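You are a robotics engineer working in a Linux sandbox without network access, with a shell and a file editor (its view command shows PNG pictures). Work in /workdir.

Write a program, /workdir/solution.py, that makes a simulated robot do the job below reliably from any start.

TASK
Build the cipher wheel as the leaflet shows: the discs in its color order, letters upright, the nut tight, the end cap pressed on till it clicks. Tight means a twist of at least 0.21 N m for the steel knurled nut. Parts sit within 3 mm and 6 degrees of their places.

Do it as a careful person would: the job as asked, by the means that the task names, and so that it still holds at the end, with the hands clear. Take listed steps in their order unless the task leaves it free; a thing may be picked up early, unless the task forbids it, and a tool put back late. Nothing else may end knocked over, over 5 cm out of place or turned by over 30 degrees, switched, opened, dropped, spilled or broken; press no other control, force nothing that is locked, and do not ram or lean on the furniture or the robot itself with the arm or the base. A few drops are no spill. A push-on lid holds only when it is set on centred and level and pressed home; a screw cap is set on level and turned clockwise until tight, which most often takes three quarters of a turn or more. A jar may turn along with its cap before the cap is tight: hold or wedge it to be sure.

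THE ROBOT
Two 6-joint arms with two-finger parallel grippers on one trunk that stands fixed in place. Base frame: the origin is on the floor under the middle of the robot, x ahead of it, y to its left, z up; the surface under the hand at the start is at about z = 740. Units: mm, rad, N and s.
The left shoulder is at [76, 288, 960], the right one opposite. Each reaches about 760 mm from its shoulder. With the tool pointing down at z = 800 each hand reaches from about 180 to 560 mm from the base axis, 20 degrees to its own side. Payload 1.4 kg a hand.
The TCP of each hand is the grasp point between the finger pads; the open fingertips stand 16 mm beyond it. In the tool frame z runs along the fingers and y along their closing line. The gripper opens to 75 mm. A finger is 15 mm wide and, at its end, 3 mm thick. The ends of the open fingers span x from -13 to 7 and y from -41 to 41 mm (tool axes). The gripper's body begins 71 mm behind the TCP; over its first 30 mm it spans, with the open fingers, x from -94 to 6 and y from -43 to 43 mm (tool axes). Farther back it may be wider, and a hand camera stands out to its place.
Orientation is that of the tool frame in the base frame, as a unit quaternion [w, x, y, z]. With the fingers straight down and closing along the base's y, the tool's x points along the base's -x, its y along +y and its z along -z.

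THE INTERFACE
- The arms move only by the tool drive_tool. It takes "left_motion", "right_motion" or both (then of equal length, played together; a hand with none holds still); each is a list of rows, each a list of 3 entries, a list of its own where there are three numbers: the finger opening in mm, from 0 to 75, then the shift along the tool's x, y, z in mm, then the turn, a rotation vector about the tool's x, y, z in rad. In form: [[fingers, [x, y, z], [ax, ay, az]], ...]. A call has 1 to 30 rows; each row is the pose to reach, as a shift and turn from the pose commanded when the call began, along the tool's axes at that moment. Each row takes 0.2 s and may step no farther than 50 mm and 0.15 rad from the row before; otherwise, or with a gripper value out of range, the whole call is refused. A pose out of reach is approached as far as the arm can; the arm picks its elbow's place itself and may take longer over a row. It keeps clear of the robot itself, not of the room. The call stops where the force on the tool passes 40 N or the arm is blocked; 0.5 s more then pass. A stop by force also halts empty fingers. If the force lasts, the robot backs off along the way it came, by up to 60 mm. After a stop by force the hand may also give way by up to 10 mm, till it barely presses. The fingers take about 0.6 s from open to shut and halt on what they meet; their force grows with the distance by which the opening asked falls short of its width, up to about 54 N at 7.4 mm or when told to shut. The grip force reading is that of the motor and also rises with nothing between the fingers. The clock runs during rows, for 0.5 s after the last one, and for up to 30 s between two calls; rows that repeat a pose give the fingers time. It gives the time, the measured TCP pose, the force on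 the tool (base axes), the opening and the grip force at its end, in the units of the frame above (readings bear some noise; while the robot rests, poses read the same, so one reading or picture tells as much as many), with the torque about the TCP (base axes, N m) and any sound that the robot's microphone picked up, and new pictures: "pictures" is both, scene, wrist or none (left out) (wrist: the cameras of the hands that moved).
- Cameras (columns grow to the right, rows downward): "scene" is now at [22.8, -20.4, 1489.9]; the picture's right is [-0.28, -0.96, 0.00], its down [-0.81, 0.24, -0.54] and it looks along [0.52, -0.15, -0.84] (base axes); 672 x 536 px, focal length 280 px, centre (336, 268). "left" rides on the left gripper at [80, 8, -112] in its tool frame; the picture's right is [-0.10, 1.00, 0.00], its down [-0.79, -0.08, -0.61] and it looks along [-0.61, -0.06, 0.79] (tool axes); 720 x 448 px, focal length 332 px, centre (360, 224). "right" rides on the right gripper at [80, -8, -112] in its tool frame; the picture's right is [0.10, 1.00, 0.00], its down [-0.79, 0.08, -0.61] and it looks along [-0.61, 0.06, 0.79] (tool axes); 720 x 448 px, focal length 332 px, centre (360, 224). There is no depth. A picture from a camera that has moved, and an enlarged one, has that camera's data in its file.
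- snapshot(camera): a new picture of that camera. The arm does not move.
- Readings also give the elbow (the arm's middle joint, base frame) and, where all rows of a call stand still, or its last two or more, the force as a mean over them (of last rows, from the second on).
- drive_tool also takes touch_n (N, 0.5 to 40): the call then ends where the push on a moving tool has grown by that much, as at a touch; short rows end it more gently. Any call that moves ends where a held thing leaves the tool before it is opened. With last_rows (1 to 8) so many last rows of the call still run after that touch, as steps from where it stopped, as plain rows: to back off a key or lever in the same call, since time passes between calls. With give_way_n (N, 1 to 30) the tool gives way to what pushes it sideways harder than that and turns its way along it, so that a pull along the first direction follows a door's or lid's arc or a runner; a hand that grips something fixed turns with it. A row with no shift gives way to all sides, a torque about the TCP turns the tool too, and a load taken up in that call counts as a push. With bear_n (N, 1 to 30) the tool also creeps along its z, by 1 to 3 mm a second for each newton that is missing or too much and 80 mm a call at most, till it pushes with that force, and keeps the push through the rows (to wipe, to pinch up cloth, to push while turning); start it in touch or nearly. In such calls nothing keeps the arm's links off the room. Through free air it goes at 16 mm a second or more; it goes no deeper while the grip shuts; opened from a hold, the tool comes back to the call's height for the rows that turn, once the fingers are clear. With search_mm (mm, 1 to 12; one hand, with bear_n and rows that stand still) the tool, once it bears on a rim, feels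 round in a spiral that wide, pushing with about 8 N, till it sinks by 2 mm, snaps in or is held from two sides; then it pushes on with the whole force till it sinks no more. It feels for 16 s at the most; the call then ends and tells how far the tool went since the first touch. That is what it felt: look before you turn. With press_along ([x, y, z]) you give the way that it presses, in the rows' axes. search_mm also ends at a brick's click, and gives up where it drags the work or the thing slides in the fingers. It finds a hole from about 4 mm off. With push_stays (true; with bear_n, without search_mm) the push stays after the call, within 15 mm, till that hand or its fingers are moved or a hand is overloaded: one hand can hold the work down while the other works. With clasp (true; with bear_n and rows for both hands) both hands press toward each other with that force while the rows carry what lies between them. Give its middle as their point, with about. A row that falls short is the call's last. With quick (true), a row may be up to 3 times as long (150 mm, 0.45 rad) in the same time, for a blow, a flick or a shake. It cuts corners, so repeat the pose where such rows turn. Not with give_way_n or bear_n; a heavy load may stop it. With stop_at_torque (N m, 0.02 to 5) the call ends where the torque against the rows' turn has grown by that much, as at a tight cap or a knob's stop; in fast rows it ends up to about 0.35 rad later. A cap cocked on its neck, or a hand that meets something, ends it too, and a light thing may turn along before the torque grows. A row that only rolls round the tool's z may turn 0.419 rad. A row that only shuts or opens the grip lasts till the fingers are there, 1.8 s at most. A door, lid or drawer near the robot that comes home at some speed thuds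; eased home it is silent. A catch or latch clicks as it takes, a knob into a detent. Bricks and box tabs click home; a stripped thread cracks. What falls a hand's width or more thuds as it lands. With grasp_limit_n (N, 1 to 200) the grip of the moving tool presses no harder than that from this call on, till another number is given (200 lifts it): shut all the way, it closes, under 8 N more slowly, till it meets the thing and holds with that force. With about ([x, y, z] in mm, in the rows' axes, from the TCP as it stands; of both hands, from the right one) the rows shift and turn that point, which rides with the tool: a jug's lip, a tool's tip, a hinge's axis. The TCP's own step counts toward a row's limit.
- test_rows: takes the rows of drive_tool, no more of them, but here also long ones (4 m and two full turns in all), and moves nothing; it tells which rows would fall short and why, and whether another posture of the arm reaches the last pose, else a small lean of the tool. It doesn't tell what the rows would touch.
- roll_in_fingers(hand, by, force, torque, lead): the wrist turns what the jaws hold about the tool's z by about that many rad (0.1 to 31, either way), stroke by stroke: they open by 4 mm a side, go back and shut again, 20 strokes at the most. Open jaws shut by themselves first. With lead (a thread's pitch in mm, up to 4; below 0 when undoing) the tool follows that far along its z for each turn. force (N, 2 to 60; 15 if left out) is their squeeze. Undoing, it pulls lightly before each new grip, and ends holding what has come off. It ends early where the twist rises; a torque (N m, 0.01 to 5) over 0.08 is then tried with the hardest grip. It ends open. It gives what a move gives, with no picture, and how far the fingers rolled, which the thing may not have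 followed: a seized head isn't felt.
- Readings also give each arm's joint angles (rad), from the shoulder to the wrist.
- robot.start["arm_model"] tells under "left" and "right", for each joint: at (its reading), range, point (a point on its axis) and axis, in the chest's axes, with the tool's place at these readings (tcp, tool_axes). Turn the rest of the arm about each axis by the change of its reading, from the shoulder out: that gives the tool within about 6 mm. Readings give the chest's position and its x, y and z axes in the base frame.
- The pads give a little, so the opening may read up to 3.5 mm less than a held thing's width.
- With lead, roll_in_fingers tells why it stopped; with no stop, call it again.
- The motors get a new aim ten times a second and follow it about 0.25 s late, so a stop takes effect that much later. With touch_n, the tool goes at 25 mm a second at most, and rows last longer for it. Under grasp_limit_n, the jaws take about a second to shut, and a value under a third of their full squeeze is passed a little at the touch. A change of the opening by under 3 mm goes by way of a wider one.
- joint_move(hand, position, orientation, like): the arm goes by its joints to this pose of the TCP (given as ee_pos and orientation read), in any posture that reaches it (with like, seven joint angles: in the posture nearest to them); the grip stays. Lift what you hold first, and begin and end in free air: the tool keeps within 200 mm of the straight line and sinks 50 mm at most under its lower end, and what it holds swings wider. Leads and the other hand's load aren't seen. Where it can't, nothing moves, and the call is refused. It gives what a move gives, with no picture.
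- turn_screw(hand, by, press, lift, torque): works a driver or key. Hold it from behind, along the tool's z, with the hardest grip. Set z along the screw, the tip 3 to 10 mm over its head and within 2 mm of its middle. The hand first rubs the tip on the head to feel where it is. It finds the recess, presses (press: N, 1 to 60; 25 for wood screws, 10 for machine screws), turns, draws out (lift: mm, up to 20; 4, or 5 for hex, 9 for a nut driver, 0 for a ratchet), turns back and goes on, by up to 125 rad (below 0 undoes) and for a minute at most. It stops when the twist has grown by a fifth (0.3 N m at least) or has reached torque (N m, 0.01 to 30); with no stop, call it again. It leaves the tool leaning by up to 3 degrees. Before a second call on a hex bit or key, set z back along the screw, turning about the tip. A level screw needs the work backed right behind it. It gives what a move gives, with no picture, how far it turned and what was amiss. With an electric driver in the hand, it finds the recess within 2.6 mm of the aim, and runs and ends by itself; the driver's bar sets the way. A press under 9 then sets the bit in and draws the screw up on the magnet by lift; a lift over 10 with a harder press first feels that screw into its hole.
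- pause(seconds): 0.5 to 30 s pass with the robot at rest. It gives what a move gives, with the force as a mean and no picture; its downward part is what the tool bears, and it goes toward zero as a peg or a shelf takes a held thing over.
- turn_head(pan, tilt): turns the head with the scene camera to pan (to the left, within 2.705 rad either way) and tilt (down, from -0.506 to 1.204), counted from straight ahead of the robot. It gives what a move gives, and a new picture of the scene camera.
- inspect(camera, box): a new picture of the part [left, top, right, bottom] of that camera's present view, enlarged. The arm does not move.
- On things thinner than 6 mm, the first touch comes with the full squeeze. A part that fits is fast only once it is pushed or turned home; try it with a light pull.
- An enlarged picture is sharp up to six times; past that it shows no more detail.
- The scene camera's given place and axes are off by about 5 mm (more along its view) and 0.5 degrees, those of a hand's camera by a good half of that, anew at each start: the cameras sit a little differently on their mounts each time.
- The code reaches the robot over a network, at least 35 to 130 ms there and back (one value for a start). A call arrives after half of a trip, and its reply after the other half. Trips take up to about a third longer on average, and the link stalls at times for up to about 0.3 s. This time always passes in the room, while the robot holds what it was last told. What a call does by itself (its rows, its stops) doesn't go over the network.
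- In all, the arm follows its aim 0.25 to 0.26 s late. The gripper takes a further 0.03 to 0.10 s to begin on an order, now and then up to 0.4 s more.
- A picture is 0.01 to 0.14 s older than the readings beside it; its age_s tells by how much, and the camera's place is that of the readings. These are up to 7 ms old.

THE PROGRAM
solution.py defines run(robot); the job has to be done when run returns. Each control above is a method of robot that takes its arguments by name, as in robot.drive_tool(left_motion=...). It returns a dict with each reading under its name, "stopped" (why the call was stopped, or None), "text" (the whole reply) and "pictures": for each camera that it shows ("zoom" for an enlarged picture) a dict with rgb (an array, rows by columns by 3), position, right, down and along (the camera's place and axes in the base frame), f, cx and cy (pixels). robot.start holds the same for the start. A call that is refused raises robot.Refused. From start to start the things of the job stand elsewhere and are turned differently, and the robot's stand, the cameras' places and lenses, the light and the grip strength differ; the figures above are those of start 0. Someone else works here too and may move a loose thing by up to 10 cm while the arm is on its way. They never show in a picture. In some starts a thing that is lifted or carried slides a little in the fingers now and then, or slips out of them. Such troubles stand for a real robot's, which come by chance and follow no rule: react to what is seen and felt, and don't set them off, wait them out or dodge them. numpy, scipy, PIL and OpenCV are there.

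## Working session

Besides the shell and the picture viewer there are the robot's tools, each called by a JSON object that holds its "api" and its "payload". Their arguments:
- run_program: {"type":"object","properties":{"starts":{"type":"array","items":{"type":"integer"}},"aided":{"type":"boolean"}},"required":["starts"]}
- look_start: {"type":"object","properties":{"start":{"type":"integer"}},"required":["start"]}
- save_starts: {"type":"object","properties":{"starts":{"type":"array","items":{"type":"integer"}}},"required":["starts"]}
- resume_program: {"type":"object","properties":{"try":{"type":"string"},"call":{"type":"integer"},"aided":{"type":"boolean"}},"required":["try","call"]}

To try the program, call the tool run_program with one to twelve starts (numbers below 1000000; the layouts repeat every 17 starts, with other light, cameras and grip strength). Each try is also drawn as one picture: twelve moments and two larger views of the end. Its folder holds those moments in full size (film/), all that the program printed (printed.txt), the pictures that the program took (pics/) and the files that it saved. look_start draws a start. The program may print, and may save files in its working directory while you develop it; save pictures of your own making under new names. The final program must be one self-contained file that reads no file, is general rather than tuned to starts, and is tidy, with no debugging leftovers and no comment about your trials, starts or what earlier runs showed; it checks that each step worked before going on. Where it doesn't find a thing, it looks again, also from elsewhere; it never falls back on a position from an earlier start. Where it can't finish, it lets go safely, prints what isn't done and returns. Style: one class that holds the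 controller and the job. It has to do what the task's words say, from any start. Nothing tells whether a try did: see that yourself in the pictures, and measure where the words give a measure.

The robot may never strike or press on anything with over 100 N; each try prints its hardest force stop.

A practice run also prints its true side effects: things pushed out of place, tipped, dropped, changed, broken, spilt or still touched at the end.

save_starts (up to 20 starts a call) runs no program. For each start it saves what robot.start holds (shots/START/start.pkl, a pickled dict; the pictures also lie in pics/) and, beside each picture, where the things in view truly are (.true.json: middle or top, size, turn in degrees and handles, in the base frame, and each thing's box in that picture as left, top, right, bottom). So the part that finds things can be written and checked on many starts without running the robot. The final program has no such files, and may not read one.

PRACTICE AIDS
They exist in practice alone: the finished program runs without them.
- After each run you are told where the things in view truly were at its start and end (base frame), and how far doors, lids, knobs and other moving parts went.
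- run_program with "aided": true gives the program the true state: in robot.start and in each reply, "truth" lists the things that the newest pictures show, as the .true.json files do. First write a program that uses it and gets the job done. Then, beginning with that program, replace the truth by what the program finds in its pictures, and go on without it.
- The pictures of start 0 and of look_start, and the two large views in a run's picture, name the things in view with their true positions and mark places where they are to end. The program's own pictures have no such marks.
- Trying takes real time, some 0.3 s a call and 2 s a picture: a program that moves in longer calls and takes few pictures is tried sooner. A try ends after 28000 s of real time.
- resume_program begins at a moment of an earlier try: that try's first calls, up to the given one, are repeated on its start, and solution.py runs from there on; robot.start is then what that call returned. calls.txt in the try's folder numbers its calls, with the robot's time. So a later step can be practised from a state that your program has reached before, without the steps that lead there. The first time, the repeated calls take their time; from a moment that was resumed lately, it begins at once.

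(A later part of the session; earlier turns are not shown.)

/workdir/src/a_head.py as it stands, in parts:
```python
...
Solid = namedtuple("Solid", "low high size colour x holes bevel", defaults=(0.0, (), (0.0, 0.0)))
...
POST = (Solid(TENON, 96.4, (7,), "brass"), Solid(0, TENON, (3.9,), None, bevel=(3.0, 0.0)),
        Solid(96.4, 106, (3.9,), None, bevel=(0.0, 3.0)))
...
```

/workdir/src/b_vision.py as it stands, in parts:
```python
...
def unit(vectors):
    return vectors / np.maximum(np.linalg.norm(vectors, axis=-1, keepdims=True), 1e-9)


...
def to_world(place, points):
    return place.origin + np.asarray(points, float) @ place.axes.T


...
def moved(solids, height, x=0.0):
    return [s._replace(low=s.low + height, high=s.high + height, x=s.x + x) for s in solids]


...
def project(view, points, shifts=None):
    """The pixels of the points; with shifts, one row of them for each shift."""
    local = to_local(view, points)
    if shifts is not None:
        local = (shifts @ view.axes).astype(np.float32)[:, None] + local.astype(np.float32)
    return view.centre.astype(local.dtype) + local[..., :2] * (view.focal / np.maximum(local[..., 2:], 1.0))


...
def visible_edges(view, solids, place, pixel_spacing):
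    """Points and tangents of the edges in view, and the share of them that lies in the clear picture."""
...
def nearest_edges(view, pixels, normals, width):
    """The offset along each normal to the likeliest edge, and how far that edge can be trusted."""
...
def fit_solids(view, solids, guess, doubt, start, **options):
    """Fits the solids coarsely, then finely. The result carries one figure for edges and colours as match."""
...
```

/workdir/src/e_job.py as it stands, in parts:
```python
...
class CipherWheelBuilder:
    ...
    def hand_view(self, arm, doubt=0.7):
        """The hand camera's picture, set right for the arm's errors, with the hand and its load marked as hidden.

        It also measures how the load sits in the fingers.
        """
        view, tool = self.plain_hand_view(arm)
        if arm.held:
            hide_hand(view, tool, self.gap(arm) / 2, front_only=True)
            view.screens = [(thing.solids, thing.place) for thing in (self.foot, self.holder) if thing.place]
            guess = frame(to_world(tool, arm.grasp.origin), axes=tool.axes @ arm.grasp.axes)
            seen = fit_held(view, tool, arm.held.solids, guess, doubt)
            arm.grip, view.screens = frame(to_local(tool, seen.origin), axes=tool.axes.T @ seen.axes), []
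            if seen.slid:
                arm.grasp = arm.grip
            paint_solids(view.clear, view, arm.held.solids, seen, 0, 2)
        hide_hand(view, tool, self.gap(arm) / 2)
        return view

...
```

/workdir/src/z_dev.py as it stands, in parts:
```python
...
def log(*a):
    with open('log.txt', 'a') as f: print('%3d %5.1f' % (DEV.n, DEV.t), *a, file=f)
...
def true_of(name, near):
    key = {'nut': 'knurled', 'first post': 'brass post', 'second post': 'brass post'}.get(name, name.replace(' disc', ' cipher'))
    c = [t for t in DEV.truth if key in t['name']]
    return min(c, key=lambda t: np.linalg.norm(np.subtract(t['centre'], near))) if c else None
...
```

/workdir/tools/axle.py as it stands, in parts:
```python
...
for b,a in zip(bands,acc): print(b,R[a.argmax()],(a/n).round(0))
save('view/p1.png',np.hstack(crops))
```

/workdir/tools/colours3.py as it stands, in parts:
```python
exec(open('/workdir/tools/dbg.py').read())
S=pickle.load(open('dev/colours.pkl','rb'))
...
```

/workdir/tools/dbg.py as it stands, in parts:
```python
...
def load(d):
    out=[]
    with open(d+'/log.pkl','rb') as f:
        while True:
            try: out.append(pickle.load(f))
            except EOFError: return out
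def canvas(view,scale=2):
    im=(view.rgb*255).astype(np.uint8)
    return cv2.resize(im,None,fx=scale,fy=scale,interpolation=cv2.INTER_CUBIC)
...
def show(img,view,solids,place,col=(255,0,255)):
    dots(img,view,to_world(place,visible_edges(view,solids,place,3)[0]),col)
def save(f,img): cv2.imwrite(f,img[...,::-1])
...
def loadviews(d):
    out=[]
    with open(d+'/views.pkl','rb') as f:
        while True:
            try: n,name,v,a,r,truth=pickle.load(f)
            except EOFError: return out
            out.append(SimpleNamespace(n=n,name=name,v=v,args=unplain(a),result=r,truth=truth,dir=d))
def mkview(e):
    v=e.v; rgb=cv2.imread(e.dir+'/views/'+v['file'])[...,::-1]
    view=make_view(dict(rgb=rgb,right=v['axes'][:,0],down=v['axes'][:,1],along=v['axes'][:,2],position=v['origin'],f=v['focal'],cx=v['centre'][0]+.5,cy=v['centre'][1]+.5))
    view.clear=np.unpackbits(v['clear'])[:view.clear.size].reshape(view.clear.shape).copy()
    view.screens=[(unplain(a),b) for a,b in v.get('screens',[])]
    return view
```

```bash
cd /workdir && cat > tools/crop.py <<'E'
exec(open('/workdir/tools/dbg.py').read())
# crop.py run:n run:n ... : enlarged middle of hand pictures with fits
ims=[];cache={}
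raw='-r' in sys.argv
for a in [a for a in sys.argv[1:] if ':' in a]:
    run,n=a.split(':'); n=int(n)
    ev=cache.setdefault(run,None) or loadviews('runs/'+run); cache[run]=ev
    es=[e for e in ev if e.n==n and e.name in('locate','fit_held')]
    view=mkview(es[-1]); im=canvas(view,2)
    if not raw:
      for e in es:
        v=mkview(e)
        if e.name=='locate': show(im,v,e.args[0],e.result)
        else: show(im,v,e.args[1],e.result,(0,255,255))
    im=np.ascontiguousarray(im[60:700,480:1000]); cv2.putText(im,a[4:],(5,20),0,.7,(255,255,0),2); ims.append(im)
while len(ims)%3: ims.append(ims[0]*0)
save('view/p1.png',np.vstack([np.hstack(ims[i:i+3]) for i in range(0,len(ims),3)]))
E
grep -n 'OVER\|== add' runs/021_start45/log.txt | awk '/first post/{c++} c==2' | head -4;  grep 'OVER\|== add' runs/021_start40/log.txt | awk '/orange/{c++} c==1' | head -6; grep 'OVER\|== add' runs/021_start40/log.txt | awk '/end cap/{c++} c==1' | head -7; grep 'OVER\|== add' runs/021_start52/log.txt | awk '/red/{c++} c==1' | head -6;  grep 'OVER\|== add' runs/021_start47/log.txt | awk '/end cap/{c++} c==1' | head -6; grep 'OVER\|== add' runs/021_start52/log.txt | awk '/add nut/{c++} c==2' | head -6
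```

```text
477:163 401.7 == add first post
485:165 423.0     OVER est [-2.5  1.6 41.1] true [-5.1  5.1 42. ] tilt 2 ERR [ 2.1 -4.8 -0.9]
490:166 425.2     OVER est [ 0.2 -0.8 23.5] true [-2.1  3.1 24. ] tilt 2 ERR [ 2.  -5.3 -0.5]
499:170 430.5     OVER est [ 2.4 -1.3 22.7] true [-0.1  3.1 23. ] tilt 1 ERR [ 2.1 -4.7 -0.3]
 81 203.1 == add orange disc
 90 234.5     OVER est [ 23.2 -23.  163.3] true [ 26. -20. 157.] tilt 0 ERR [-3.  -3.1  6.3]
 91 236.4     OVER est [ -1.8   3.4 145.8] true [  1.   5. 140.] tilt 3 ERR [-2.8 -1.6  5.8]
 92 238.1     OVER est [ -0.8   2.5 144.8] true [  2.   3. 139.] tilt 3 ERR [-2.7 -0.5  5.8]
 93 239.5     OVER est [ -0.6  -0.5 144.7] true [  3.   0. 139.] tilt 3 ERR [-3.6 -0.5  5.7]
 97 246.5     OVER est [  6.4   1.3 146.7] true [ 11.   1. 144.] tilt 4 ERR [-4.5  0.3  2.7]
245 664.0 == add end cap
251 679.5     OVER est [ -6.4  -9.3 159.2] true [ -9. -12. 161.] tilt 0 ERR [ 2.2  2.4 -1.8]
252 681.8     OVER est [ -1.3   0.4 145.8] true [ -3.  -2. 148.] tilt 3 ERR [ 1.6  2.4 -2.2]
253 683.7     OVER est [ -0.3   1.4 146.3] true [ -2.  -1. 149.] tilt 3 ERR [ 1.6  2.4 -2.7]
254 685.5     OVER est [ -0.7   1.1 146.1] true [ -2.  -1. 148.] tilt 3 ERR [ 1.2  2.1 -1.9]
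255 687.2     OVER est [ -1.5   0.5 145. ] true [ -3.  -2. 147.] tilt 3 ERR [ 1.5  2.5 -2. ]
256 689.0     OVER est [ -0.3   0.4 145.8] true [ -2.  -2. 148.] tilt 3 ERR [ 1.7  2.5 -2.2]
 38 122.8 == add red disc
 44 136.6     OVER est [-15.6  14.8 161.4] true [-20.  19. 161.] tilt 1 ERR [ 4.5 -4.3  0.4]
 45 138.6     OVER est [ -0.7   5.4 147.9] true [ -5.   8. 146.] tilt 1 ERR [ 4.4 -2.7  1.9]
 46 140.2     OVER est [  1.   -1.6 146.5] true [ -3.   2. 145.] tilt 1 ERR [ 4.1 -3.8  1.5]
 47 141.7     OVER est [ -1.7  -0.  145.5] true [ -5.   3. 144.] tilt 1 ERR [ 3.4 -3.2  1.5]
 48 143.3     OVER est [  0.8  -2.  146.6] true [ -3.   2. 145.] tilt 1 ERR [ 3.9 -4.1  1.6]
230 546.5 == add end cap
236 564.3     OVER est [-11.1   8.5 164. ] true [-14.  11. 167.] tilt 1 ERR [ 3.  -2.5 -3. ]
237 566.4     OVER est [ -0.2   1.7 145.9] true [ -3.   4. 149.] tilt 1 ERR [ 2.9 -2.2 -3.1]
238 568.2     OVER est [  1.7   0.4 146.5] true [ -1.   3. 150.] tilt 1 ERR [ 2.8 -2.5 -3.5]
239 570.1     OVER est [  0.1   0.8 145.3] true [ -2.   3. 148.] tilt 1 ERR [ 2.2 -2.1 -2.7]
243 575.2     OVER est [ -0.2   0.4 145.8] true [ -3.   3. 149.] tilt 1 ERR [ 2.9 -2.6 -3.2]
182 472.5 == add nut
189 494.4     OVER est [ -7.   15.8 159.3] true [ -7.  22. 160.] tilt 1 ERR [-0.  -6.3 -0.7]
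190 496.7     OVER est [  0.1   1.8 146. ] true [  0.   6. 147.] tilt 1 ERR [ 0.1 -4.2 -1. ]
191 498.6     OVER est [ -0.1   0.1 146. ] true [  0.   4. 147.] tilt 1 ERR [-0.  -3.9 -1. ]
195 503.7     OVER est [  0.3  -0.3 147.7] true [  1.   4. 148.] tilt 1 ERR [-0.7 -4.3 -0.3]
199 509.1     OVER est [  2.7   0.3 148.3] true [  3.   2. 149.] tilt 1 ERR [-0.4 -1.7 -0.7]
```

```bash
cd /workdir && python3 tools/crop.py 021_start45:117 021_start45:166 021_start40:93 021_start40:256 021_start52:48 021_start47:239
```

```text
(no output)
```

View /workdir/view/p1.png

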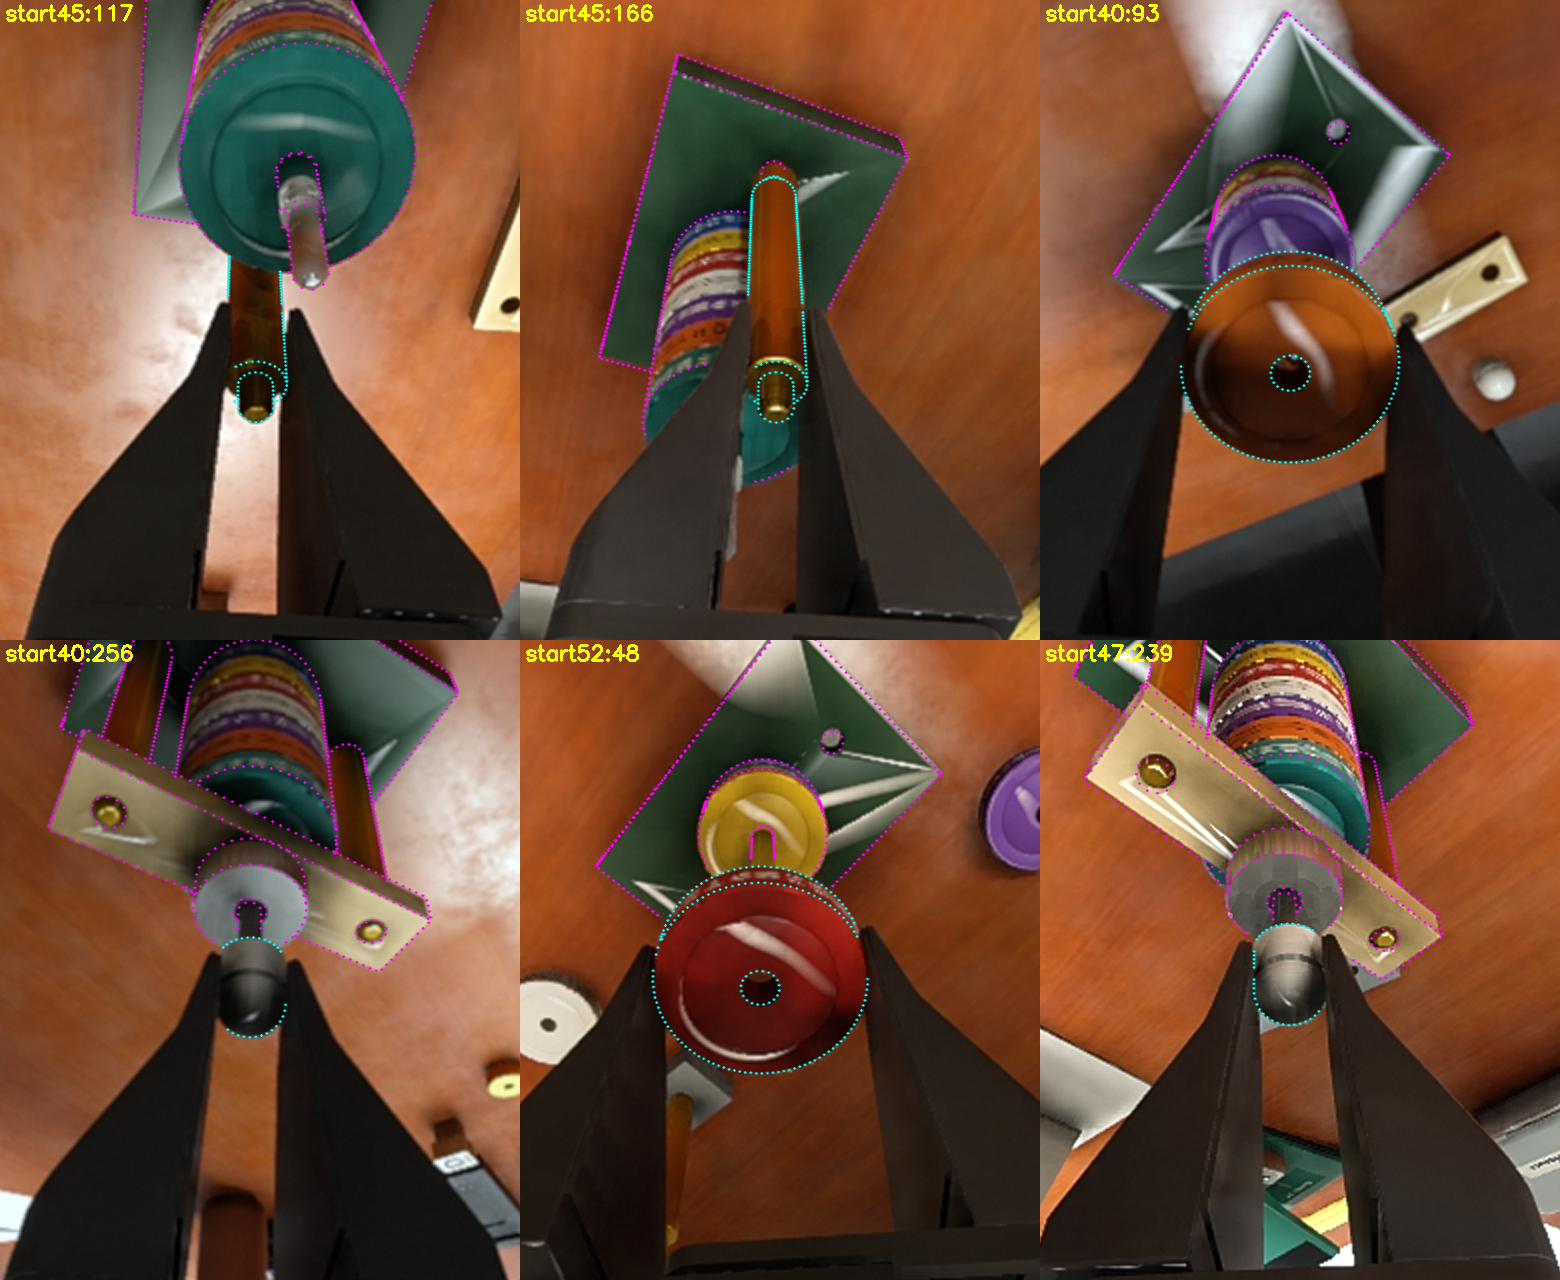

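```bash
cd /workdir && python3 tools/crop.py 021_start45:165 021_start45:166 021_start45:164 -r; cp view/p1.png view/p2.png;  python3 tools/crop.py 021_start40:90 021_start52:44 021_start52:189; python3 -c "
import cv2,numpy as np
a=cv2.imread('view/p2.png');b=cv2.imread('view/p1.png');cv2.imwrite('view/p1.png',np.vstack([a,b]))"; sed -n 460,486p runs/021_start45/log.txt | grep -v search_table| cut -c1-160; grep '^ 44 \|^ 45 \|^189 \|^190 ' runs/021_start52/log.txt | cut -c1-160;  grep '^ 90 \|^ 91 ' runs/021_start40/log.txt | cut -c1-160
```

```text
157 376.2      drive r 2  [405.2 -17.2 865.7] gap 12.9 F [-1.1, -1.6, -1.2] M [0.0, -0.02, -0.01]  
157 376.2 !! add the first post does not go on
157 376.2 == back_off
158 377.4      drive r 3  [405.9 -17.9 890.2] gap 12.9 F [1.6, 1.4, -1.2] M [-0.04, -0.06, -0.01]  
158 377.4 == survey
159 398.4      drive r 18  [ 278.8 -237.5 1022.8] gap 12.9 F [-0.5, 0.2, -2.1] M [0.03, 0.01, 0.01]  
160 400.6      drive r 8  [ 157.6 -439.1  949.8] gap 12.9 F [-0.6, 1.3, -1.7] M [0.01, 0.0, -0.01]  
163 401.7 == add first post
163 401.7     put yaw (-79, 4.0)
163 401.7     put yaw (-79, 4.0)
163 401.7  - peek right first post
164 421.8      drive r 18  [351.  -22.1 901.5] gap 12.9 F [-1.6, -2.2, -1.4] M [0.01, 0.02, -0.01]  
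165 423.0      drive r 3  [391.1  -0.5 878.9] gap 12.9 F [-1.2, -1.5, -1.7] M [0.0, -0.01, -0.01]  
165 423.0     fit_held  m 0.54 q 0.65 d [ 0.4  0.2 -0.1] rot [-0.1  0.2  0. ] 0.3s
165 423.0     locate green m 0.70 q 0.82 d [-1.8  1.9 -4.3] yaw -0.6 lean [0.3 1. ] 0.4s
165 423.0     OVER est [-2.5  1.6 41.1] true [-5.1  5.1 42. ] tilt 2 ERR [ 2.1 -4.8 -0.9]
165 423.0  - line_up right first post
 44 136.6      drive l 11  [332.8 120.1 918.2] gap 46.4 F [-0.6, 0.3, -0.9] M [-0.01, 0.0, 0.0]  
 44 136.6     fit_held  m 0.63 q 0.69 d [ 0.4  0.  -0.2] rot [ 0. -0.  0.] 0.2s
 44 136.6     locate green m 0.71 q 0.81 d [-2.2  1.2 -0.5] yaw 0.2 lean [-1.1  1.3] 0.3s
 44 136.6     OVER est [-15.6  14.8 161.4] true [-20.  19. 161.] tilt 1 ERR [ 4.5 -4.3  0.4]
 44 136.6  - line_up left red disc
 45 138.6      drive l 4  [347.4 106.8 902.9] gap 46.4 F [-1.6, 1.1, -0.2] M [0.0, -0.01, -0.02]  
 45 138.6     fit_held  m 0.59 q 0.63 d [ 0.4 -0.  -0.1] rot [ 0. -0.  0.] 0.3s
 45 138.6     locate green m 0.66 q 0.76 d [-0.2 -4.  -1.8] yaw -0.9 lean [-0.1  0. ] 0.3s
 45 138.6     OVER est [ -0.7   5.4 147.9] true [ -5.   8. 146.] tilt 1 ERR [ 4.4 -2.7  1.9]
189 494.4      drive l 10  [347.6 122.5 919. ] gap 28.7 F [-1.6, 0.5, -0.7] M [0.02, 0.01, 0.0]  
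189 494.4     fit_held  m 0.53 q 0.68 d [ 0.1 -0.   0.1] rot [-0.   0.2  0. ] 0.2s
189 494.4     locate green m 0.43 q 0.76 d [3.5 1.3 1.1] yaw 0.1 lean [-0.2  0.5] 0.6s
189 494.4     OVER est [ -7.   15.8 159.3] true [ -7.  22. 160.] tilt 1 ERR [-0.  -6.3 -0.7]
189 494.4  - line_up left nut
190 496.7      drive l 4  [354.6 106.9 905.7] gap 28.7 F [-0.8, 1.5, -0.6] M [-0.03, 0.01, 0.01]  
190 496.7     fit_held  m 0.52 q 0.64 d [ 0.1 -0.   0. ] rot [-0.   0.2  0. ] 0.2s
190 496.7     locate green m 0.41 q 0.67 d [-0.2 -0.7  0.1] yaw 0.0 lean [-0.  -0.3] 0.5s
190 496.7     OVER est [  0.1   1.8 146. ] true [  0.   6. 147.] tilt 1 ERR [ 0.1 -4.2 -1. ]
 90 234.5      drive r 12  [468.5  -8.5 918.6] gap 45.6 F [-2.5, -2.1, -1.2] M [-0.02, -0.01, 0.05]  
 90 234.5     fit_held  m 0.50 q 0.67 d [-0.  -0.   0.1] rot [-0.1 -0.1 -0. ] 0.2s
 90 234.5     locate green m 0.40 q 0.66 d [-5.   6.1 -3.6] yaw -0.5 lean [2.5 0.5] 0.3s
 90 234.5     OVER est [ 23.2 -23.  163.3] true [ 26. -20. 157.] tilt 0 ERR [-3.  -3.1  6.3]
 90 234.5  - line_up right orange disc
 91 236.4      drive r 4  [444.9  15.2 903.6] gap 45.6 F [-1.3, -1.0, -0.9] M [0.03, 0.01, 0.03]  
 91 236.4     fit_held  m 0.49 q 0.73 d [-0.2  0.   0.2] rot [-0.1 -0.1 -0.1] 0.2s
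 91 236.4     locate green m 0.62 q 0.66 d [ 0.4 -2.9  2.3] yaw -0.5 lean [ 0. -0.] 0.3s
 91 236.4     OVER est [ -1.8   3.4 145.8] true [  1.   5. 140.] tilt 3 ERR [-2.8 -1.6  5.8]Traceback (most recent call last):
  File "/workdir/tools/crop.py", line 9, in <module>
    view=mkview(es[-1]); im=canvas(view,2)
                ~~^^^^
IndexError: list index out of range
```

View /workdir/view/p1.png

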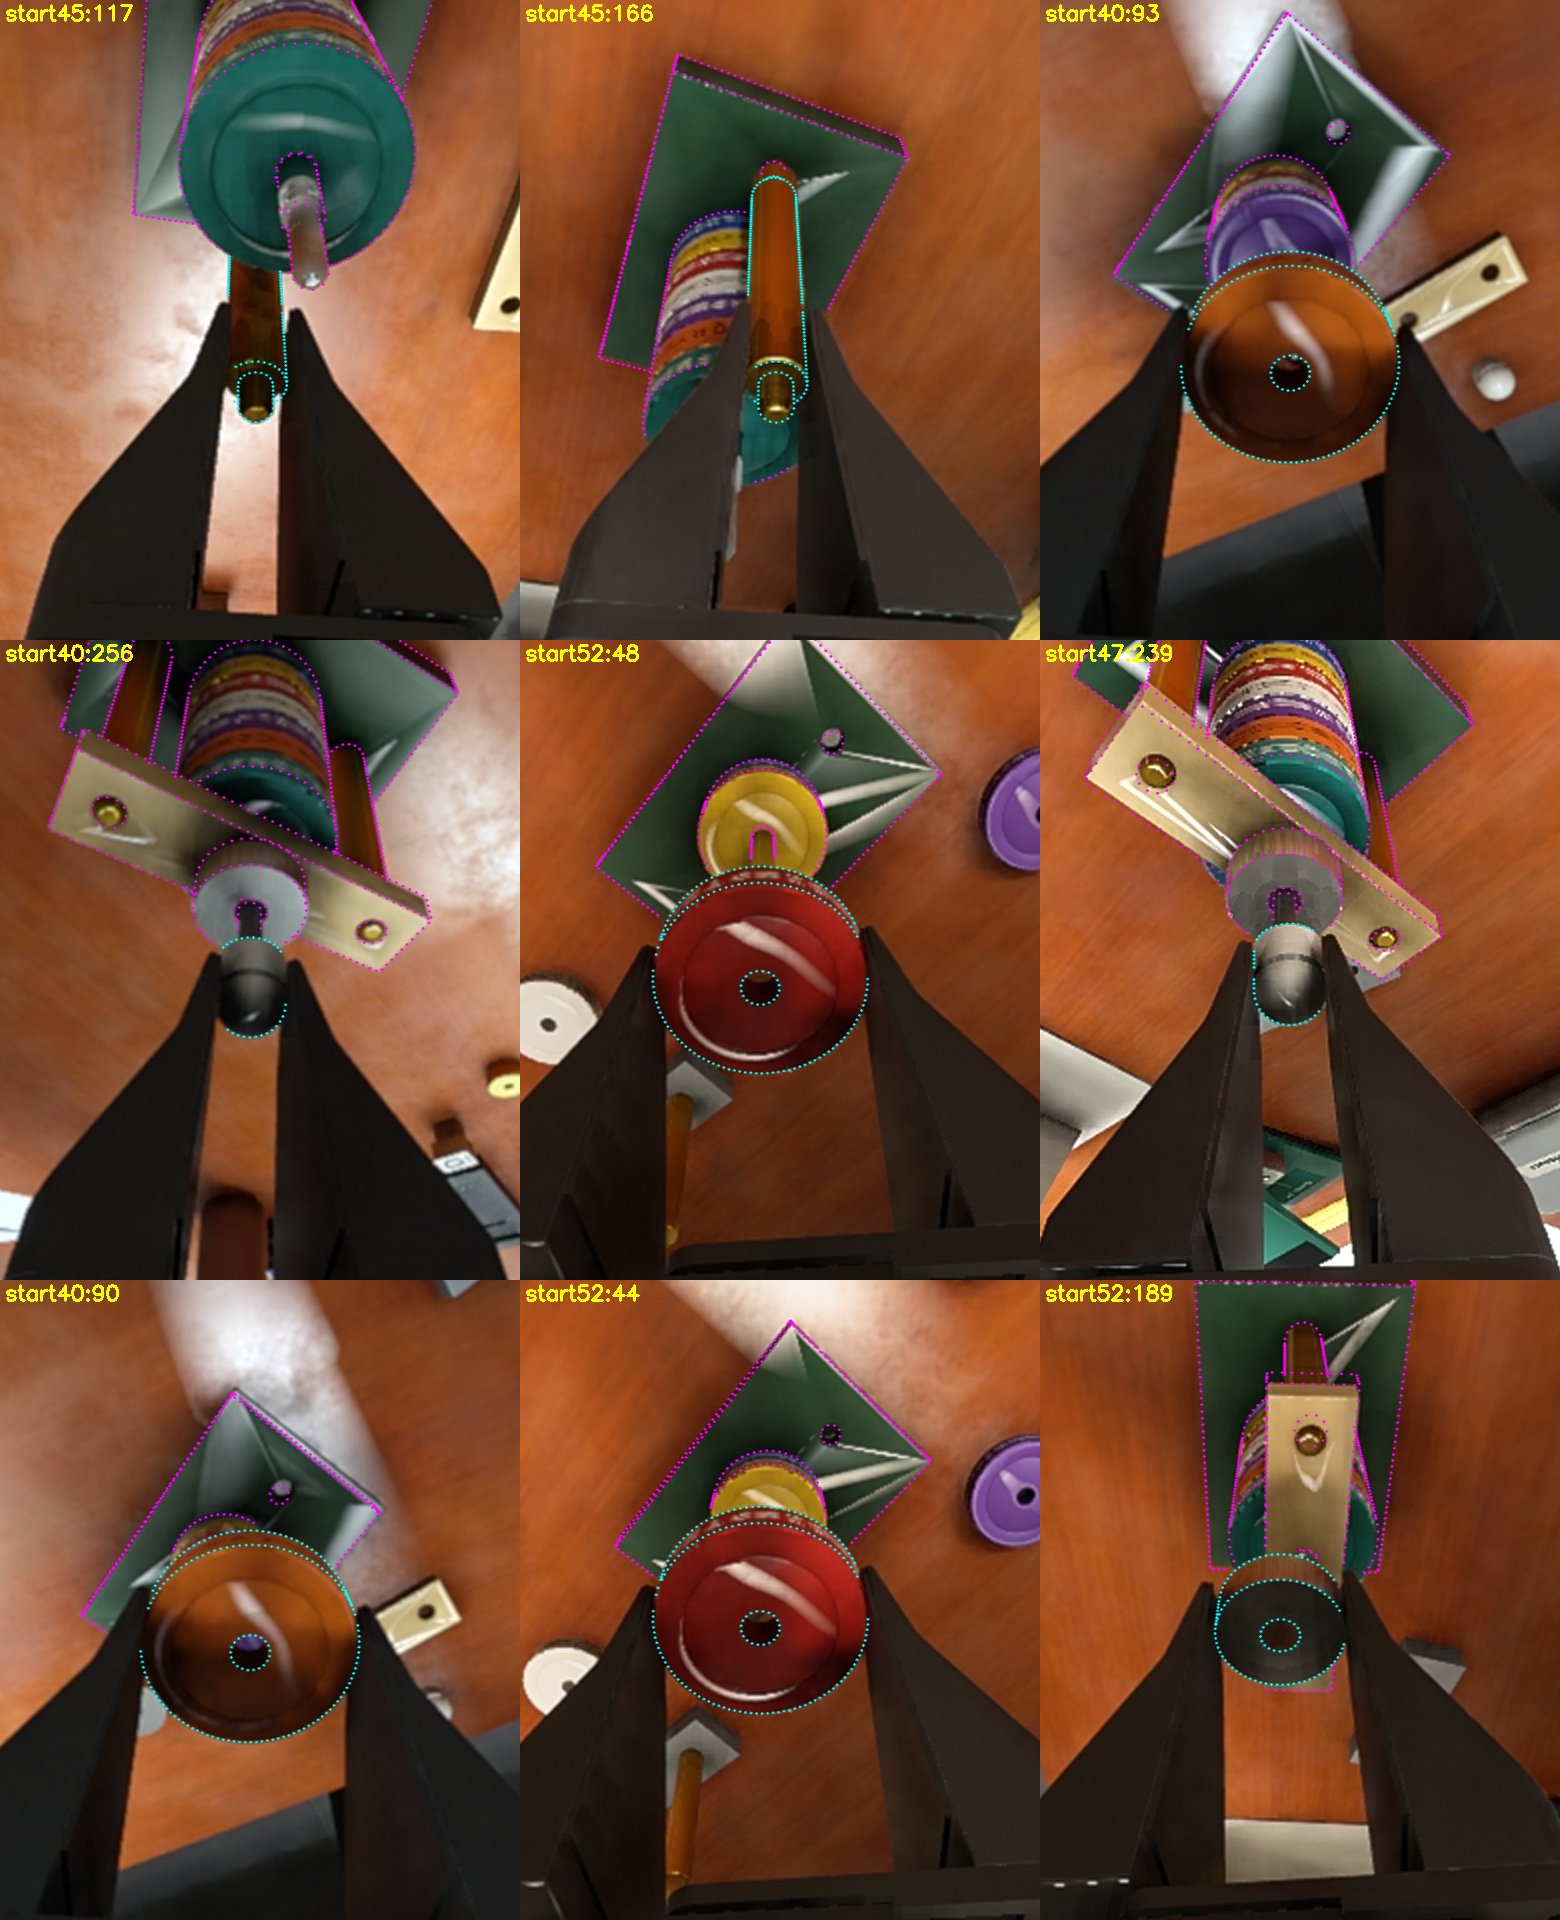

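```bash
cd /workdir && python3 - <<'E'
exec(open('tools/dbg.py').read())
ev=loadviews('runs/021_start45')
ims=[]
for n in (112,114,165,166):
    es=[e for e in ev if e.n==n and e.name in('locate','fit_held')]
    for draw in (0,1):
        view=mkview(es[-1]); im=canvas(view,4)
        if draw:
          for e in es:
            v=mkview(e)
            if e.name=='locate': show(im,v,e.args[0],e.result)
            else: show(im,v,e.args[1],e.result,(0,255,255))
        im=np.ascontiguousarray(im[300:1050,1370:1570]); cv2.putText(im,str(n),(5,20),0,.7,(255,255,0),2); ims.append(im)
    for e in es: print(n,e.name,e.result.match,[ (t['centre'],t['tilt']) for t in e.truth if 'brass post' in t['name']])
save('view/p1.png',np.hstack(ims))
E
```

```text
112 locate 0.5807523757219314 [([408.0, -199.0, 799.0], 0), ([407.0, -247.0, 799.0], 0)]
114 fit_held 0.32370572090148925 [([408.0, -199.0, 799.0], 0), ([407.0, -247.0, 826.0], 1)]
165 fit_held 0.5401527881622314 [([408.0, -199.0, 799.0], 0), ([388.0, 0.0, 835.0], 2)]
165 locate 0.7045803586641948 [([408.0, -199.0, 799.0], 0), ([388.0, 0.0, 835.0], 2)]
166 fit_held 0.5765925049781799 [([408.0, -199.0, 799.0], 0), ([391.0, -2.0, 817.0], 2)]
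166 locate 0.6810548067092895 [([408.0, -199.0, 799.0], 0), ([391.0, -2.0, 817.0], 2)]
```

View /workdir/view/p1.png

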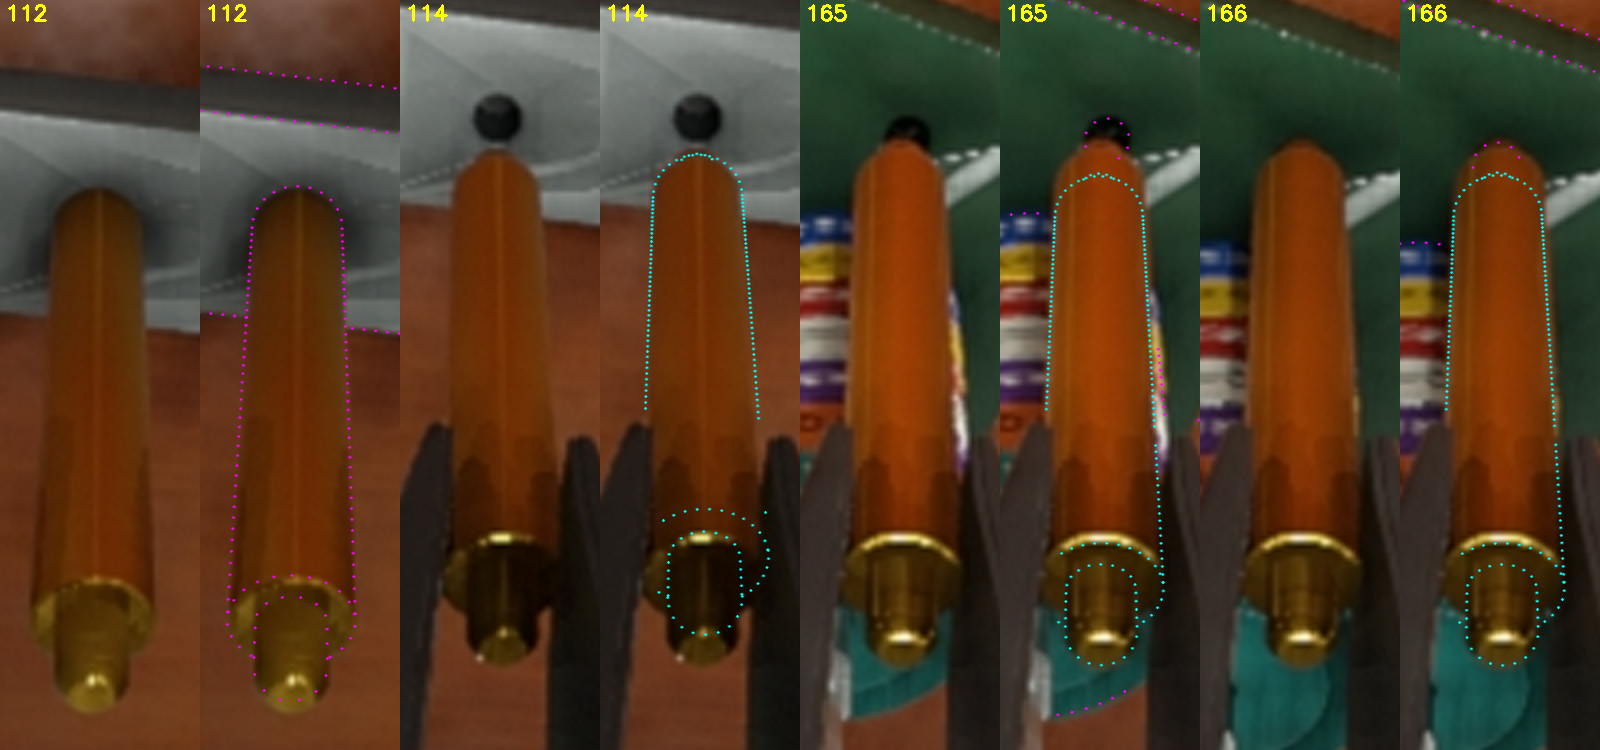

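```bash
cd /workdir && cat > tools/bias.py <<'E'
import sys,re,numpy as np,glob
np.set_printoptions(precision=1,suppress=True,linewidth=170)
R={}
for d in sys.argv[1:]:
    part=None;acc=[]
    def flush():
        if acc: R.setdefault(part.split()[-1],[]).append((d[-12:],tilt,np.median(acc,axis=0)))
        acc.clear()
    for l in open(d+'/log.txt'):
        m=re.search(r'== add (.*)',l)
        if m: flush(); part=m.group(1).strip()
        m=re.search(r'plan \w+ cost \S+ tilt (\S+)',l)
        if m: tilt=int(m.group(1))
        m=re.search(r'put yaw \((-?\d+)',l)
        if m: yaw=np.radians(int(m.group(1)))
        m=re.search(r'ERR \[(.*)\]',l)
        if m and part:
            e=np.array(m.group(1).split(),float)
            acc.append([e[0]*np.cos(yaw)+e[1]*np.sin(yaw),-e[0]*np.sin(yaw)+e[1]*np.cos(yaw),e[2]])
    flush()
for k,v in R.items():
    a=np.array([x[2] for x in v]); print(k,len(v),'median',np.median(a,0),'sd',a.std(0))
    if k!='disc': print('    ',' '.join('%d%s'%(x[1],x[2]) for x in v))
    else:
        t=np.array([x[1] for x in v])
        for lo,hi in((-10,0),(5,10),(15,15),(20,30)):
            s=(t>=lo)&(t<=hi); print('     tilt',lo,hi,s.sum(),np.median(a[s],0),a[s].std(0))
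E
python3 tools/bias.py runs/021_* runs/018_*; python3 - <<'E'
import json
for t in json.load(open('/workdir/shots/0/pics/000_scene.true.json'))['things'] if isinstance(json.load(open('/workdir/shots/0/pics/000_scene.true.json')),dict) else json.load(open('/workdir/shots/0/pics/000_scene.true.json')):
    if any(k in t['name'] for k in('cap','post','knurl','bridge','foot','blue')): print({k:v for k,v in t.items() if k!='box'})
E
```

```text
disc 96 median [ 0.2 -0.   0.2] sd [30.1  7.9 15.7]
     tilt -10 0 12 [2.4 0.1 0.8] [5.1 2.  2.3]
     tilt 5 10 50 [ 0.3 -0.1  0.2] [2.3 1.4 1.2]
     tilt 15 15 21 [-0.1  0.3  0.1] [1.4 1.2 0.9]
     tilt 20 30 13 [-0.6 -0.1 -0.4] [78.4 20.4 41.1]
post 25 median [ 1.3 -0.  -1.4] sd [1.5 0.4 1.4]
     25[ 3.2  0.6 -2.8] 25[ 0.3 -0.  -0.7] 15[ 1.3  0.6 -1.8] 0[ 0.8 -0.2 -1.3] 15[ 1.1 -0.2 -1.4] 10[ 0.8 -1.   0.2] 5[ 3.7 -0.1 -1.1] 5[ 5.9  0.7 -0.8] 10[-0.8  0.   0.6] 25[ 2.   0.3 -2.1] 30[ 1.7 -0.2 -1.8] 20[ 2.2  0.  -2.2] 0[ 0.7  0.5 -2.6] 15[ 2.  -0.7 -3.1] 15[ 1.8 -0.4 -1.6] 25[ 1.   0.5 -1.1] 20[ 2.1 -0.2 -1.9] 25[ 2.3 -0.2 -2.4] 25[ 0.5  0.1 -0.3] 20[ 1.3 -0.3 -6.4] 10[-2.7 -0.1 -2. ] 15[ 1.4  0.2 -1.3] 15[ 0.8 -0.4 -0.1] 15[0.5 0.2 1. ] 0[ 1.7  0.7 -1. ]
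bridge 13 median [ 0.4 -0.2  0. ] sd [6.1 1.5 6.7]
     5[0.5 0.7 0. ] -5[ 0.1  0.1 -0.7] 10[ 0.1 -0.3  0. ] 0[ 0.7 -0.5  0.7] 15[ 0.4 -0.6 -0.7] -10[-0.2 -0.3  3.5] -10[ 0.2 -0.2  2.1] 5[-0.1 -0.3 -1.1] 5[ 0.5 -0.2 -0.8] 0[-0.3  0.2 -0.2] 0[23.   4.8 17.1] 0[ 3.5  2.3 19.5] 25[ 1.5 -0.7 -0.6]
nut 10 median [ 1.1 -0.5 -0.5] sd [1.1 0.4 0.6]
     15[ 0.9  0.3 -0.2] -5[ 1.3 -0.4 -0.1] 10[ 1.8 -1.  -0.8] 0[ 0.6  0.2 -0.3] 5[ 1.1 -0.5 -1.3] 0[ 4.2 -0.6 -0.7] 10[ 1.7 -0.6 -1.7] 0[ 1.1 -0.8 -1.5] 15[ 0.6 -0.2  0. ] 20[-0.3  0.2  0. ]
cap 10 median [ 2.3  0.2 -1.7] sd [1.1 0.6 1.2]
     15[ 3.4  0.3 -1.9] 15[ 2.9  0.4 -1.9] 15[ 2.9  0.4 -2.2] 10[1.3 0.6 0.3] -5[ 0.4  0.7 -0.4] 15[ 3.8  0.1 -3.2] 5[ 0.9 -0.7 -1.1] 0[ 2.2 -1.1 -2.9] 15[1.3 0.1 0.3] 10[ 2.4 -0.4 -1.5]
{'name': 'green iron foot', 'centre': [563.0, -113.0, 810.0], 'size': [120.0, 80.0, 141.0], 'yaw': -43.0, 'tilt': 0, 'foot_top_z': [740.0, 881.0]}
{'name': 'blue cipher disc', 'centre': [342.0, -312.0, 746.0], 'size': [48.0, 48.0, 12.0], 'yaw': 98.0, 'tilt': 0, 'foot_top_z': [740.0, 752.0]}
{'name': 'brass post', 'centre': [508.0, -255.0, 799.0], 'size': [14.0, 14.0, 106.0], 'yaw': 97.0, 'tilt': 0, 'foot_top_z': [745.0, 852.0]}
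{'name': 'brass post', 'centre': [513.0, -303.0, 799.0], 'size': [14.0, 14.0, 106.0], 'yaw': 97.0, 'tilt': 0, 'foot_top_z': [745.0, 852.0]}
{'name': 'maple bridge', 'centre': [341.0, -152.0, 745.0], 'size': [104.0, 24.0, 10.0], 'yaw': -104.0, 'tilt': 0, 'foot_top_z': [740.0, 750.0]}
{'name': 'steel knurled nut', 'centre': [349.0, 27.0, 747.0], 'size': [30.0, 30.0, 14.0], 'yaw': 113.0, 'tilt': 0, 'foot_top_z': [740.0, 754.0]}
{'name': 'white end cap', 'centre': [378.0, 93.0, 750.0], 'size': [16.0, 16.0, 20.0], 'yaw': 123.0, 'tilt': 0, 'foot_top_z': [740.0, 760.0]}
```

```bash
cd /workdir && for p in 'end cap' nut 'first post' 'second post' 'red disc'; do echo "# $p"; for d in runs/021_* runs/018_*; do awk -v p="- grasp .* $p" '$0~p{on=1} on&&/fit_held/{print; on=0}' $d/log.txt | head -1 | sed -e 's/  */ /g' | cut -d' ' -f3-20; done; done 2>&1 | cut -c1-100
```

```text
# end cap
fit_held m 0.40 q 0.40 d [-0.6 0.1 -0. ] rot [ 0. -0.1 -0. ] 0.2s
fit_held m 0.24 q 0.50 d [-1.3 -0.5 -0.1] rot [ 0. -0.2 -0. ] 0.2s
fit_held m 0.27 q 0.51 d [0.1 0.2 0.3] rot [-0. -0.2 0. ] 0.2s
fit_held m 0.47 q 0.57 d [-0.8 0.1 0.1] rot [-0. -0.4 -0. ] 0.2s
fit_held SLID m 0.56 q 0.83 d [-3.4 -0.1 3.1] rot [ 0. -2.3 -0. ] 0.1s
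fit_held m 0.30 q 0.60 d [-1.4 0.3 0. ] rot [-0.1 -0.4 0. ] 0.2s
fit_held m 0.49 q 0.64 d [-0.8 0. 0.4] rot [-0. -0.7 0. ] 0.2s
fit_held m 0.20 q 0.48 d [-1.1 0.3 -0.1] rot [-0. -0.2 0. ] 0.1s
fit_held m 0.37 q 0.51 d [-1.5 0.3 -0.1] rot [-0. -0.3 0. ] 0.2s
# nut
fit_held m 0.58 q 0.65 d [-1.6 0.1 -0.7] rot [-0.1 -0.6 0.1] 0.2s
fit_held m 0.23 q 0.51 d [-1.6 0.1 -1.1] rot [-0.3 -0.2 -0.1] 0.2s
fit_held m 0.61 q 0.73 d [-1.2 -0.2 -0.4] rot [ 0.2 -0.1 -0.1] 0.2s
fit_held m 0.54 q 0.69 d [-1.8 -0. -0.1] rot [ 0.2 -0.3 0. ] 0.2s
fit_held m 0.56 q 0.63 d [-1.1 0. -0.4] rot [-0.1 -0.7 -0. ] 0.3s
fit_held m 0.45 q 0.57 d [-2.1 -0.2 -0.1] rot [-0.2 1.8 0. ] 0.2s
fit_held m 0.63 q 0.73 d [-2.4 0.1 -0.9] rot [-0.4 -0.3 0.3] 0.2s
fit_held m 0.55 q 0.64 d [-0.6 -0.1 -0.8] rot [-0.1 -1.1 -0. ] 0.2s
fit_held m 0.65 q 0.72 d [-0.9 0.1 0.1] rot [-0.2 -0.9 0.1] 0.2s
fit_held m 0.68 q 0.72 d [-0.4 0.1 -0.4] rot [-0.1 -0.8 0.1] 0.2s
# first post
fit_held m 0.56 q 0.65 d [-0.2 0.3 1. ] rot [-0.1 -0.5 0.1] 0.3s
fit_held m 0.37 q 0.37 d [-1. 0.3 -0.2] rot [-0.3 0. 0.3] 0.3s
fit_held m 0.44 q 0.45 d [-0.9 -0.3 -0.1] rot [ 0. -0.2 -0. ] 0.3s
fit_held m 0.32 q 0.41 d [-1.6 -0.2 0. ] rot [-0.1 -0.3 0. ] 0.3s
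fit_held m 0.54 q 0.56 d [-0.4 -0.5 0.7] rot [ 0.1 -0.3 -0.2] 0.3s
fit_held m 0.53 q 0.56 d [-1.6 0.6 -0.6] rot [-0.2 0.1 0.2] 0.3s
fit_held m 0.52 q 0.59 d [-0.5 -0.4 0.9] rot [ 0.2 -0.7 -0.2] 0.3s
fit_held m 0.60 q 0.68 d [-0.3 0.3 -0. ] rot [-0.1 0. 0.1] 0.3s
fit_held m 0.49 q 0.51 d [-0.1 0.8 0.7] rot [-0.1 -0.6 0.2] 0.3s
fit_held m 0.44 q 0.51 d [-0. -0.7 -0.8] rot [-0. 0.5 0. ] 0.2s
fit_held m 0.45 q 0.48 d [-0.3 -1.3 0.6] rot [ 0.5 -0.2 -0.5] 0.3s
fit_held m 0.45 q 0.51 d [-1.3 -0.1 0. ] rot [ 0.2 -0.1 -0.2] 0.2s
# second post
fit_held m 0.55 q 0.59 d [-1.3 0.7 0.7] rot [-0.2 -0.4 0.3] 0.3s
fit_held m 0.40 q 0.43 d [-1.9 0.7 -0.2] rot [-0.8 -0.4 -0. ] 0.2s
fit_held m 0.38 q 0.40 d [-0.5 -0.4 -0. ] rot [ 0.2 0.1 -0.1] 0.3s
fit_held m 0.42 q 0.49 d [-1.9 -1.4 0.3] rot [ 0.6 -0.4 -0.4] 0.3s
fit_held m 0.61 q 0.68 d [-0.2 0.6 -0.1] rot [-0.1 -0.1 0.3] 0.2s
fit_held m 0.50 q 0.59 d [-2.3 -1. 0.4] rot [ 0.5 -1.2 0. ] 0.2s
fit_held m 0.56 q 0.61 d [-0.6 -0.9 1.2] rot [ 0.5 -0.8 -0.5] 0.3s
fit_held m 0.56 q 0.60 d [0.2 1. 1.2] rot [-0.3 -0.4 0.3] 0.2s
fit_held m 0.51 q 0.54 d [0.3 0.7 0.1] rot [-0.3 0.4 0.5] 0.2s
fit_held m 0.29 q 0.27 d [-0.7 -0.3 0.4] rot [-0.4 -0.4 0.2] 0.3s
fit_held m 0.45 q 0.47 d [-1.1 0.5 0.6] rot [-0.1 -0.2 0.1] 0.2s
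fit_held m 0.48 q 0.53 d [-1.4 0.9 -0.2] rot [-0.3 0.3 0. ] 0.2s
# red disc
174.9 fit_held m 0.73 q 0.81 d [-0.4 -0.1 -0.1] rot [ 0.3 -0.6 -0.4] 0.3s
136.3 fit_held m 0.52 q 0.69 d [-0.7 -0.1 -0.6] rot [ 0.5 -0.8 -0.5] 0.2s
158.1 fit_held m 0.67 q 0.72 d [-0.4 -0.2 -0.8] rot [ 0.2 0.7 -0.1] 0.3s
134.1 fit_held m 0.57 q 0.64 d [-1.1 -0. 0.1] rot [ 0.2 -0.4 -0.2] 0.2s
173.8 fit_held m 0.61 q 0.67 d [-2. 0.2 -1.4] rot [-0.1 0.2 0.1] 0.2s
132.3 fit_held m 0.52 q 0.53 d [-1.8 -0. -0.2] rot [ 0.1 -0.3 0. ] 0.2s
259.1 fit_held m 0.71 q 0.78 d [-0. -0.1 -0.6] rot [ 0.5 -0.8 -0.5] 0.2s
154.5 fit_held m 0.63 q 0.70 d [-0.7 0.1 -0.9] rot [-0.6 0.2 0.7] 0.2s
147.2 fit_held m 0.59 q 0.68 d [-1. 0. -2.1] rot [-0.2 -0.4 0.1] 0.2s
163.7 fit_held m 0.49 q 0.53 d [-0.3 -0.1 -0.1] rot [ 0.2 0.4 -0.1] 0.2s
183.2 fit_held SLID m 0.57 q 0.51 d [-3.4 -0.3 3.5] rot [ 0.2 1.1 -0. ] 0.2s
163.2 fit_held m 0.63 q 0.78 d [ 0.1 0.1 -1.5] rot [-0.1 0. 0.1] 0.2s
129.9 fit_held m 0.51 q 0.52 d [-2. 0. -0.6] rot [ 0. -0.3 -0. ] 0.3s
```

```bash
cd /workdir && cat > tools/dims.py <<'E'
exec(open('/workdir/tools/dbg.py').read())
runs=['021_start36','021_start40','021_start43','021_start45','021_start47','018_start37','018_start38','018_start42','018_start44']
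ims=[];caps=[];posts=[]
for r in runs:
    ev=loadviews('runs/'+r)
    sh=[e for e in ev if e.name=='showing']
    e=sh[-1]; v=mkview(e); caps.append((v,e.args[1]))
    im=canvas(v,6); c=(project(v,to_world(e.args[1],[[0,0,138]]))[0]*6).astype(int)
    im2=im.copy(); show(im2,v,e.args[0],e.args[1])
    ims.append(np.vstack([i[max(c[1]-110,0):c[1]+110,c[0]-85:c[0]+85] for i in (im,im2)]))
    for e in sh:
        if len(e.args[0])==3: posts.append((mkview(e),e.args[1],e.args[0][0].x))
row=[np.hstack([cv2.resize(i,(170,440)) for i in ims])]
ims=[]
for v,pl,x in posts[:18:2]:
    im=canvas(v,6); c=(project(v,to_world(pl,[[x,0,106]]))[0]*6).astype(int)
    im2=im.copy(); show(im2,v,moved(POST,7,x),pl)
    ims.append(np.vstack([i[max(c[1]-110,0):c[1]+110,c[0]-85:c[0]+85] for i in (im,im2)]))
row.append(np.hstack([cv2.resize(i,(170,440)) for i in ims]))
save('view/p1.png',np.vstack(row))
def fine(v,solids,pl):
    p,t,_=visible_edges(v,solids,pl,1)
    if len(p)<8: return np.nan
    P=to_world(pl,p); px=project(v,P); n=unit(project(v,P+.1*t@pl.axes.T)-px)[:,::-1]*[1,-1]
    o,tr=nearest_edges(v,px,n,1.0)
    return np.mean(tr*np.exp(-o**2/(2*.6**2)))
def best(v,solids,pl):
    f=fit_solids(v,solids,pl,[.7,.7,.01,1e-4,1e-4,1e-4],pl); return fine(v,solids,f)
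for rad in (7.2,7.4,7.6,7.8,8.0):
    print(rad,[[round(np.nanmean([best(v,moved([Solid(0,h,(rad,),'white',bevel=(0,b))],131),pl) for v,pl in caps]),3) for b in (5,6,7)] for h in (19,20,21)])
for rad in (6.6,6.8,7.0,7.2):
    print(rad,[[round(np.nanmean([best(v,moved([Solid(9.6,top,(rad,),'brass'),Solid(top,106.3,(3.9,),None,bevel=(0,b))],7,x),pl) for v,pl,x in posts]),3) for b in (1,2,3)] for top in (95.4,96.4)])
E
python3 tools/dims.py 2>&1 | sed 's/np.float[0-9]*//g'
```

```text
/workdir/tools/dims.py:30: RuntimeWarning: Mean of empty slice
  print(rad,[[round(np.nanmean([best(v,moved([Solid(0,h,(rad,),'white',bevel=(0,b))],131),pl) for v,pl in caps]),3) for b in (5,6,7)] for h in (19,20,21)])
7.2 [[(nan), (nan), (nan)], [(0.692), (0.633), (nan)], [(0.637), (0.688), (0.682)]]
7.4 [[(0.687), (0.885), (0.885)], [(0.739), (0.73), (0.789)], [(0.528), (0.706), (0.71)]]
7.6 [[(0.808), (0.748), (0.794)], [(0.692), (0.817), (0.748)], [(0.536), (0.623), (0.754)]]
7.8 [[(0.799), (0.812), (0.771)], [(0.641), (0.764), (0.837)], [(0.57), (0.608), (0.712)]]
8.0 [[(0.719), (0.842), (0.784)], [(0.611), (0.676), (0.814)], [(0.588), (0.608), (0.648)]]
6.6 [[(0.469), (0.558), (0.581)], [(0.489), (0.545), (0.542)]]
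6.8 [[(0.531), (0.596), (0.608)], [(0.52), (0.568), (0.571)]]
7.0 [[(0.526), (0.571), (0.591)], [(0.504), (0.539), (0.542)]]
7.2 [[(0.447), (0.481), (0.503)], [(0.423), (0.459), (0.454)]]
```

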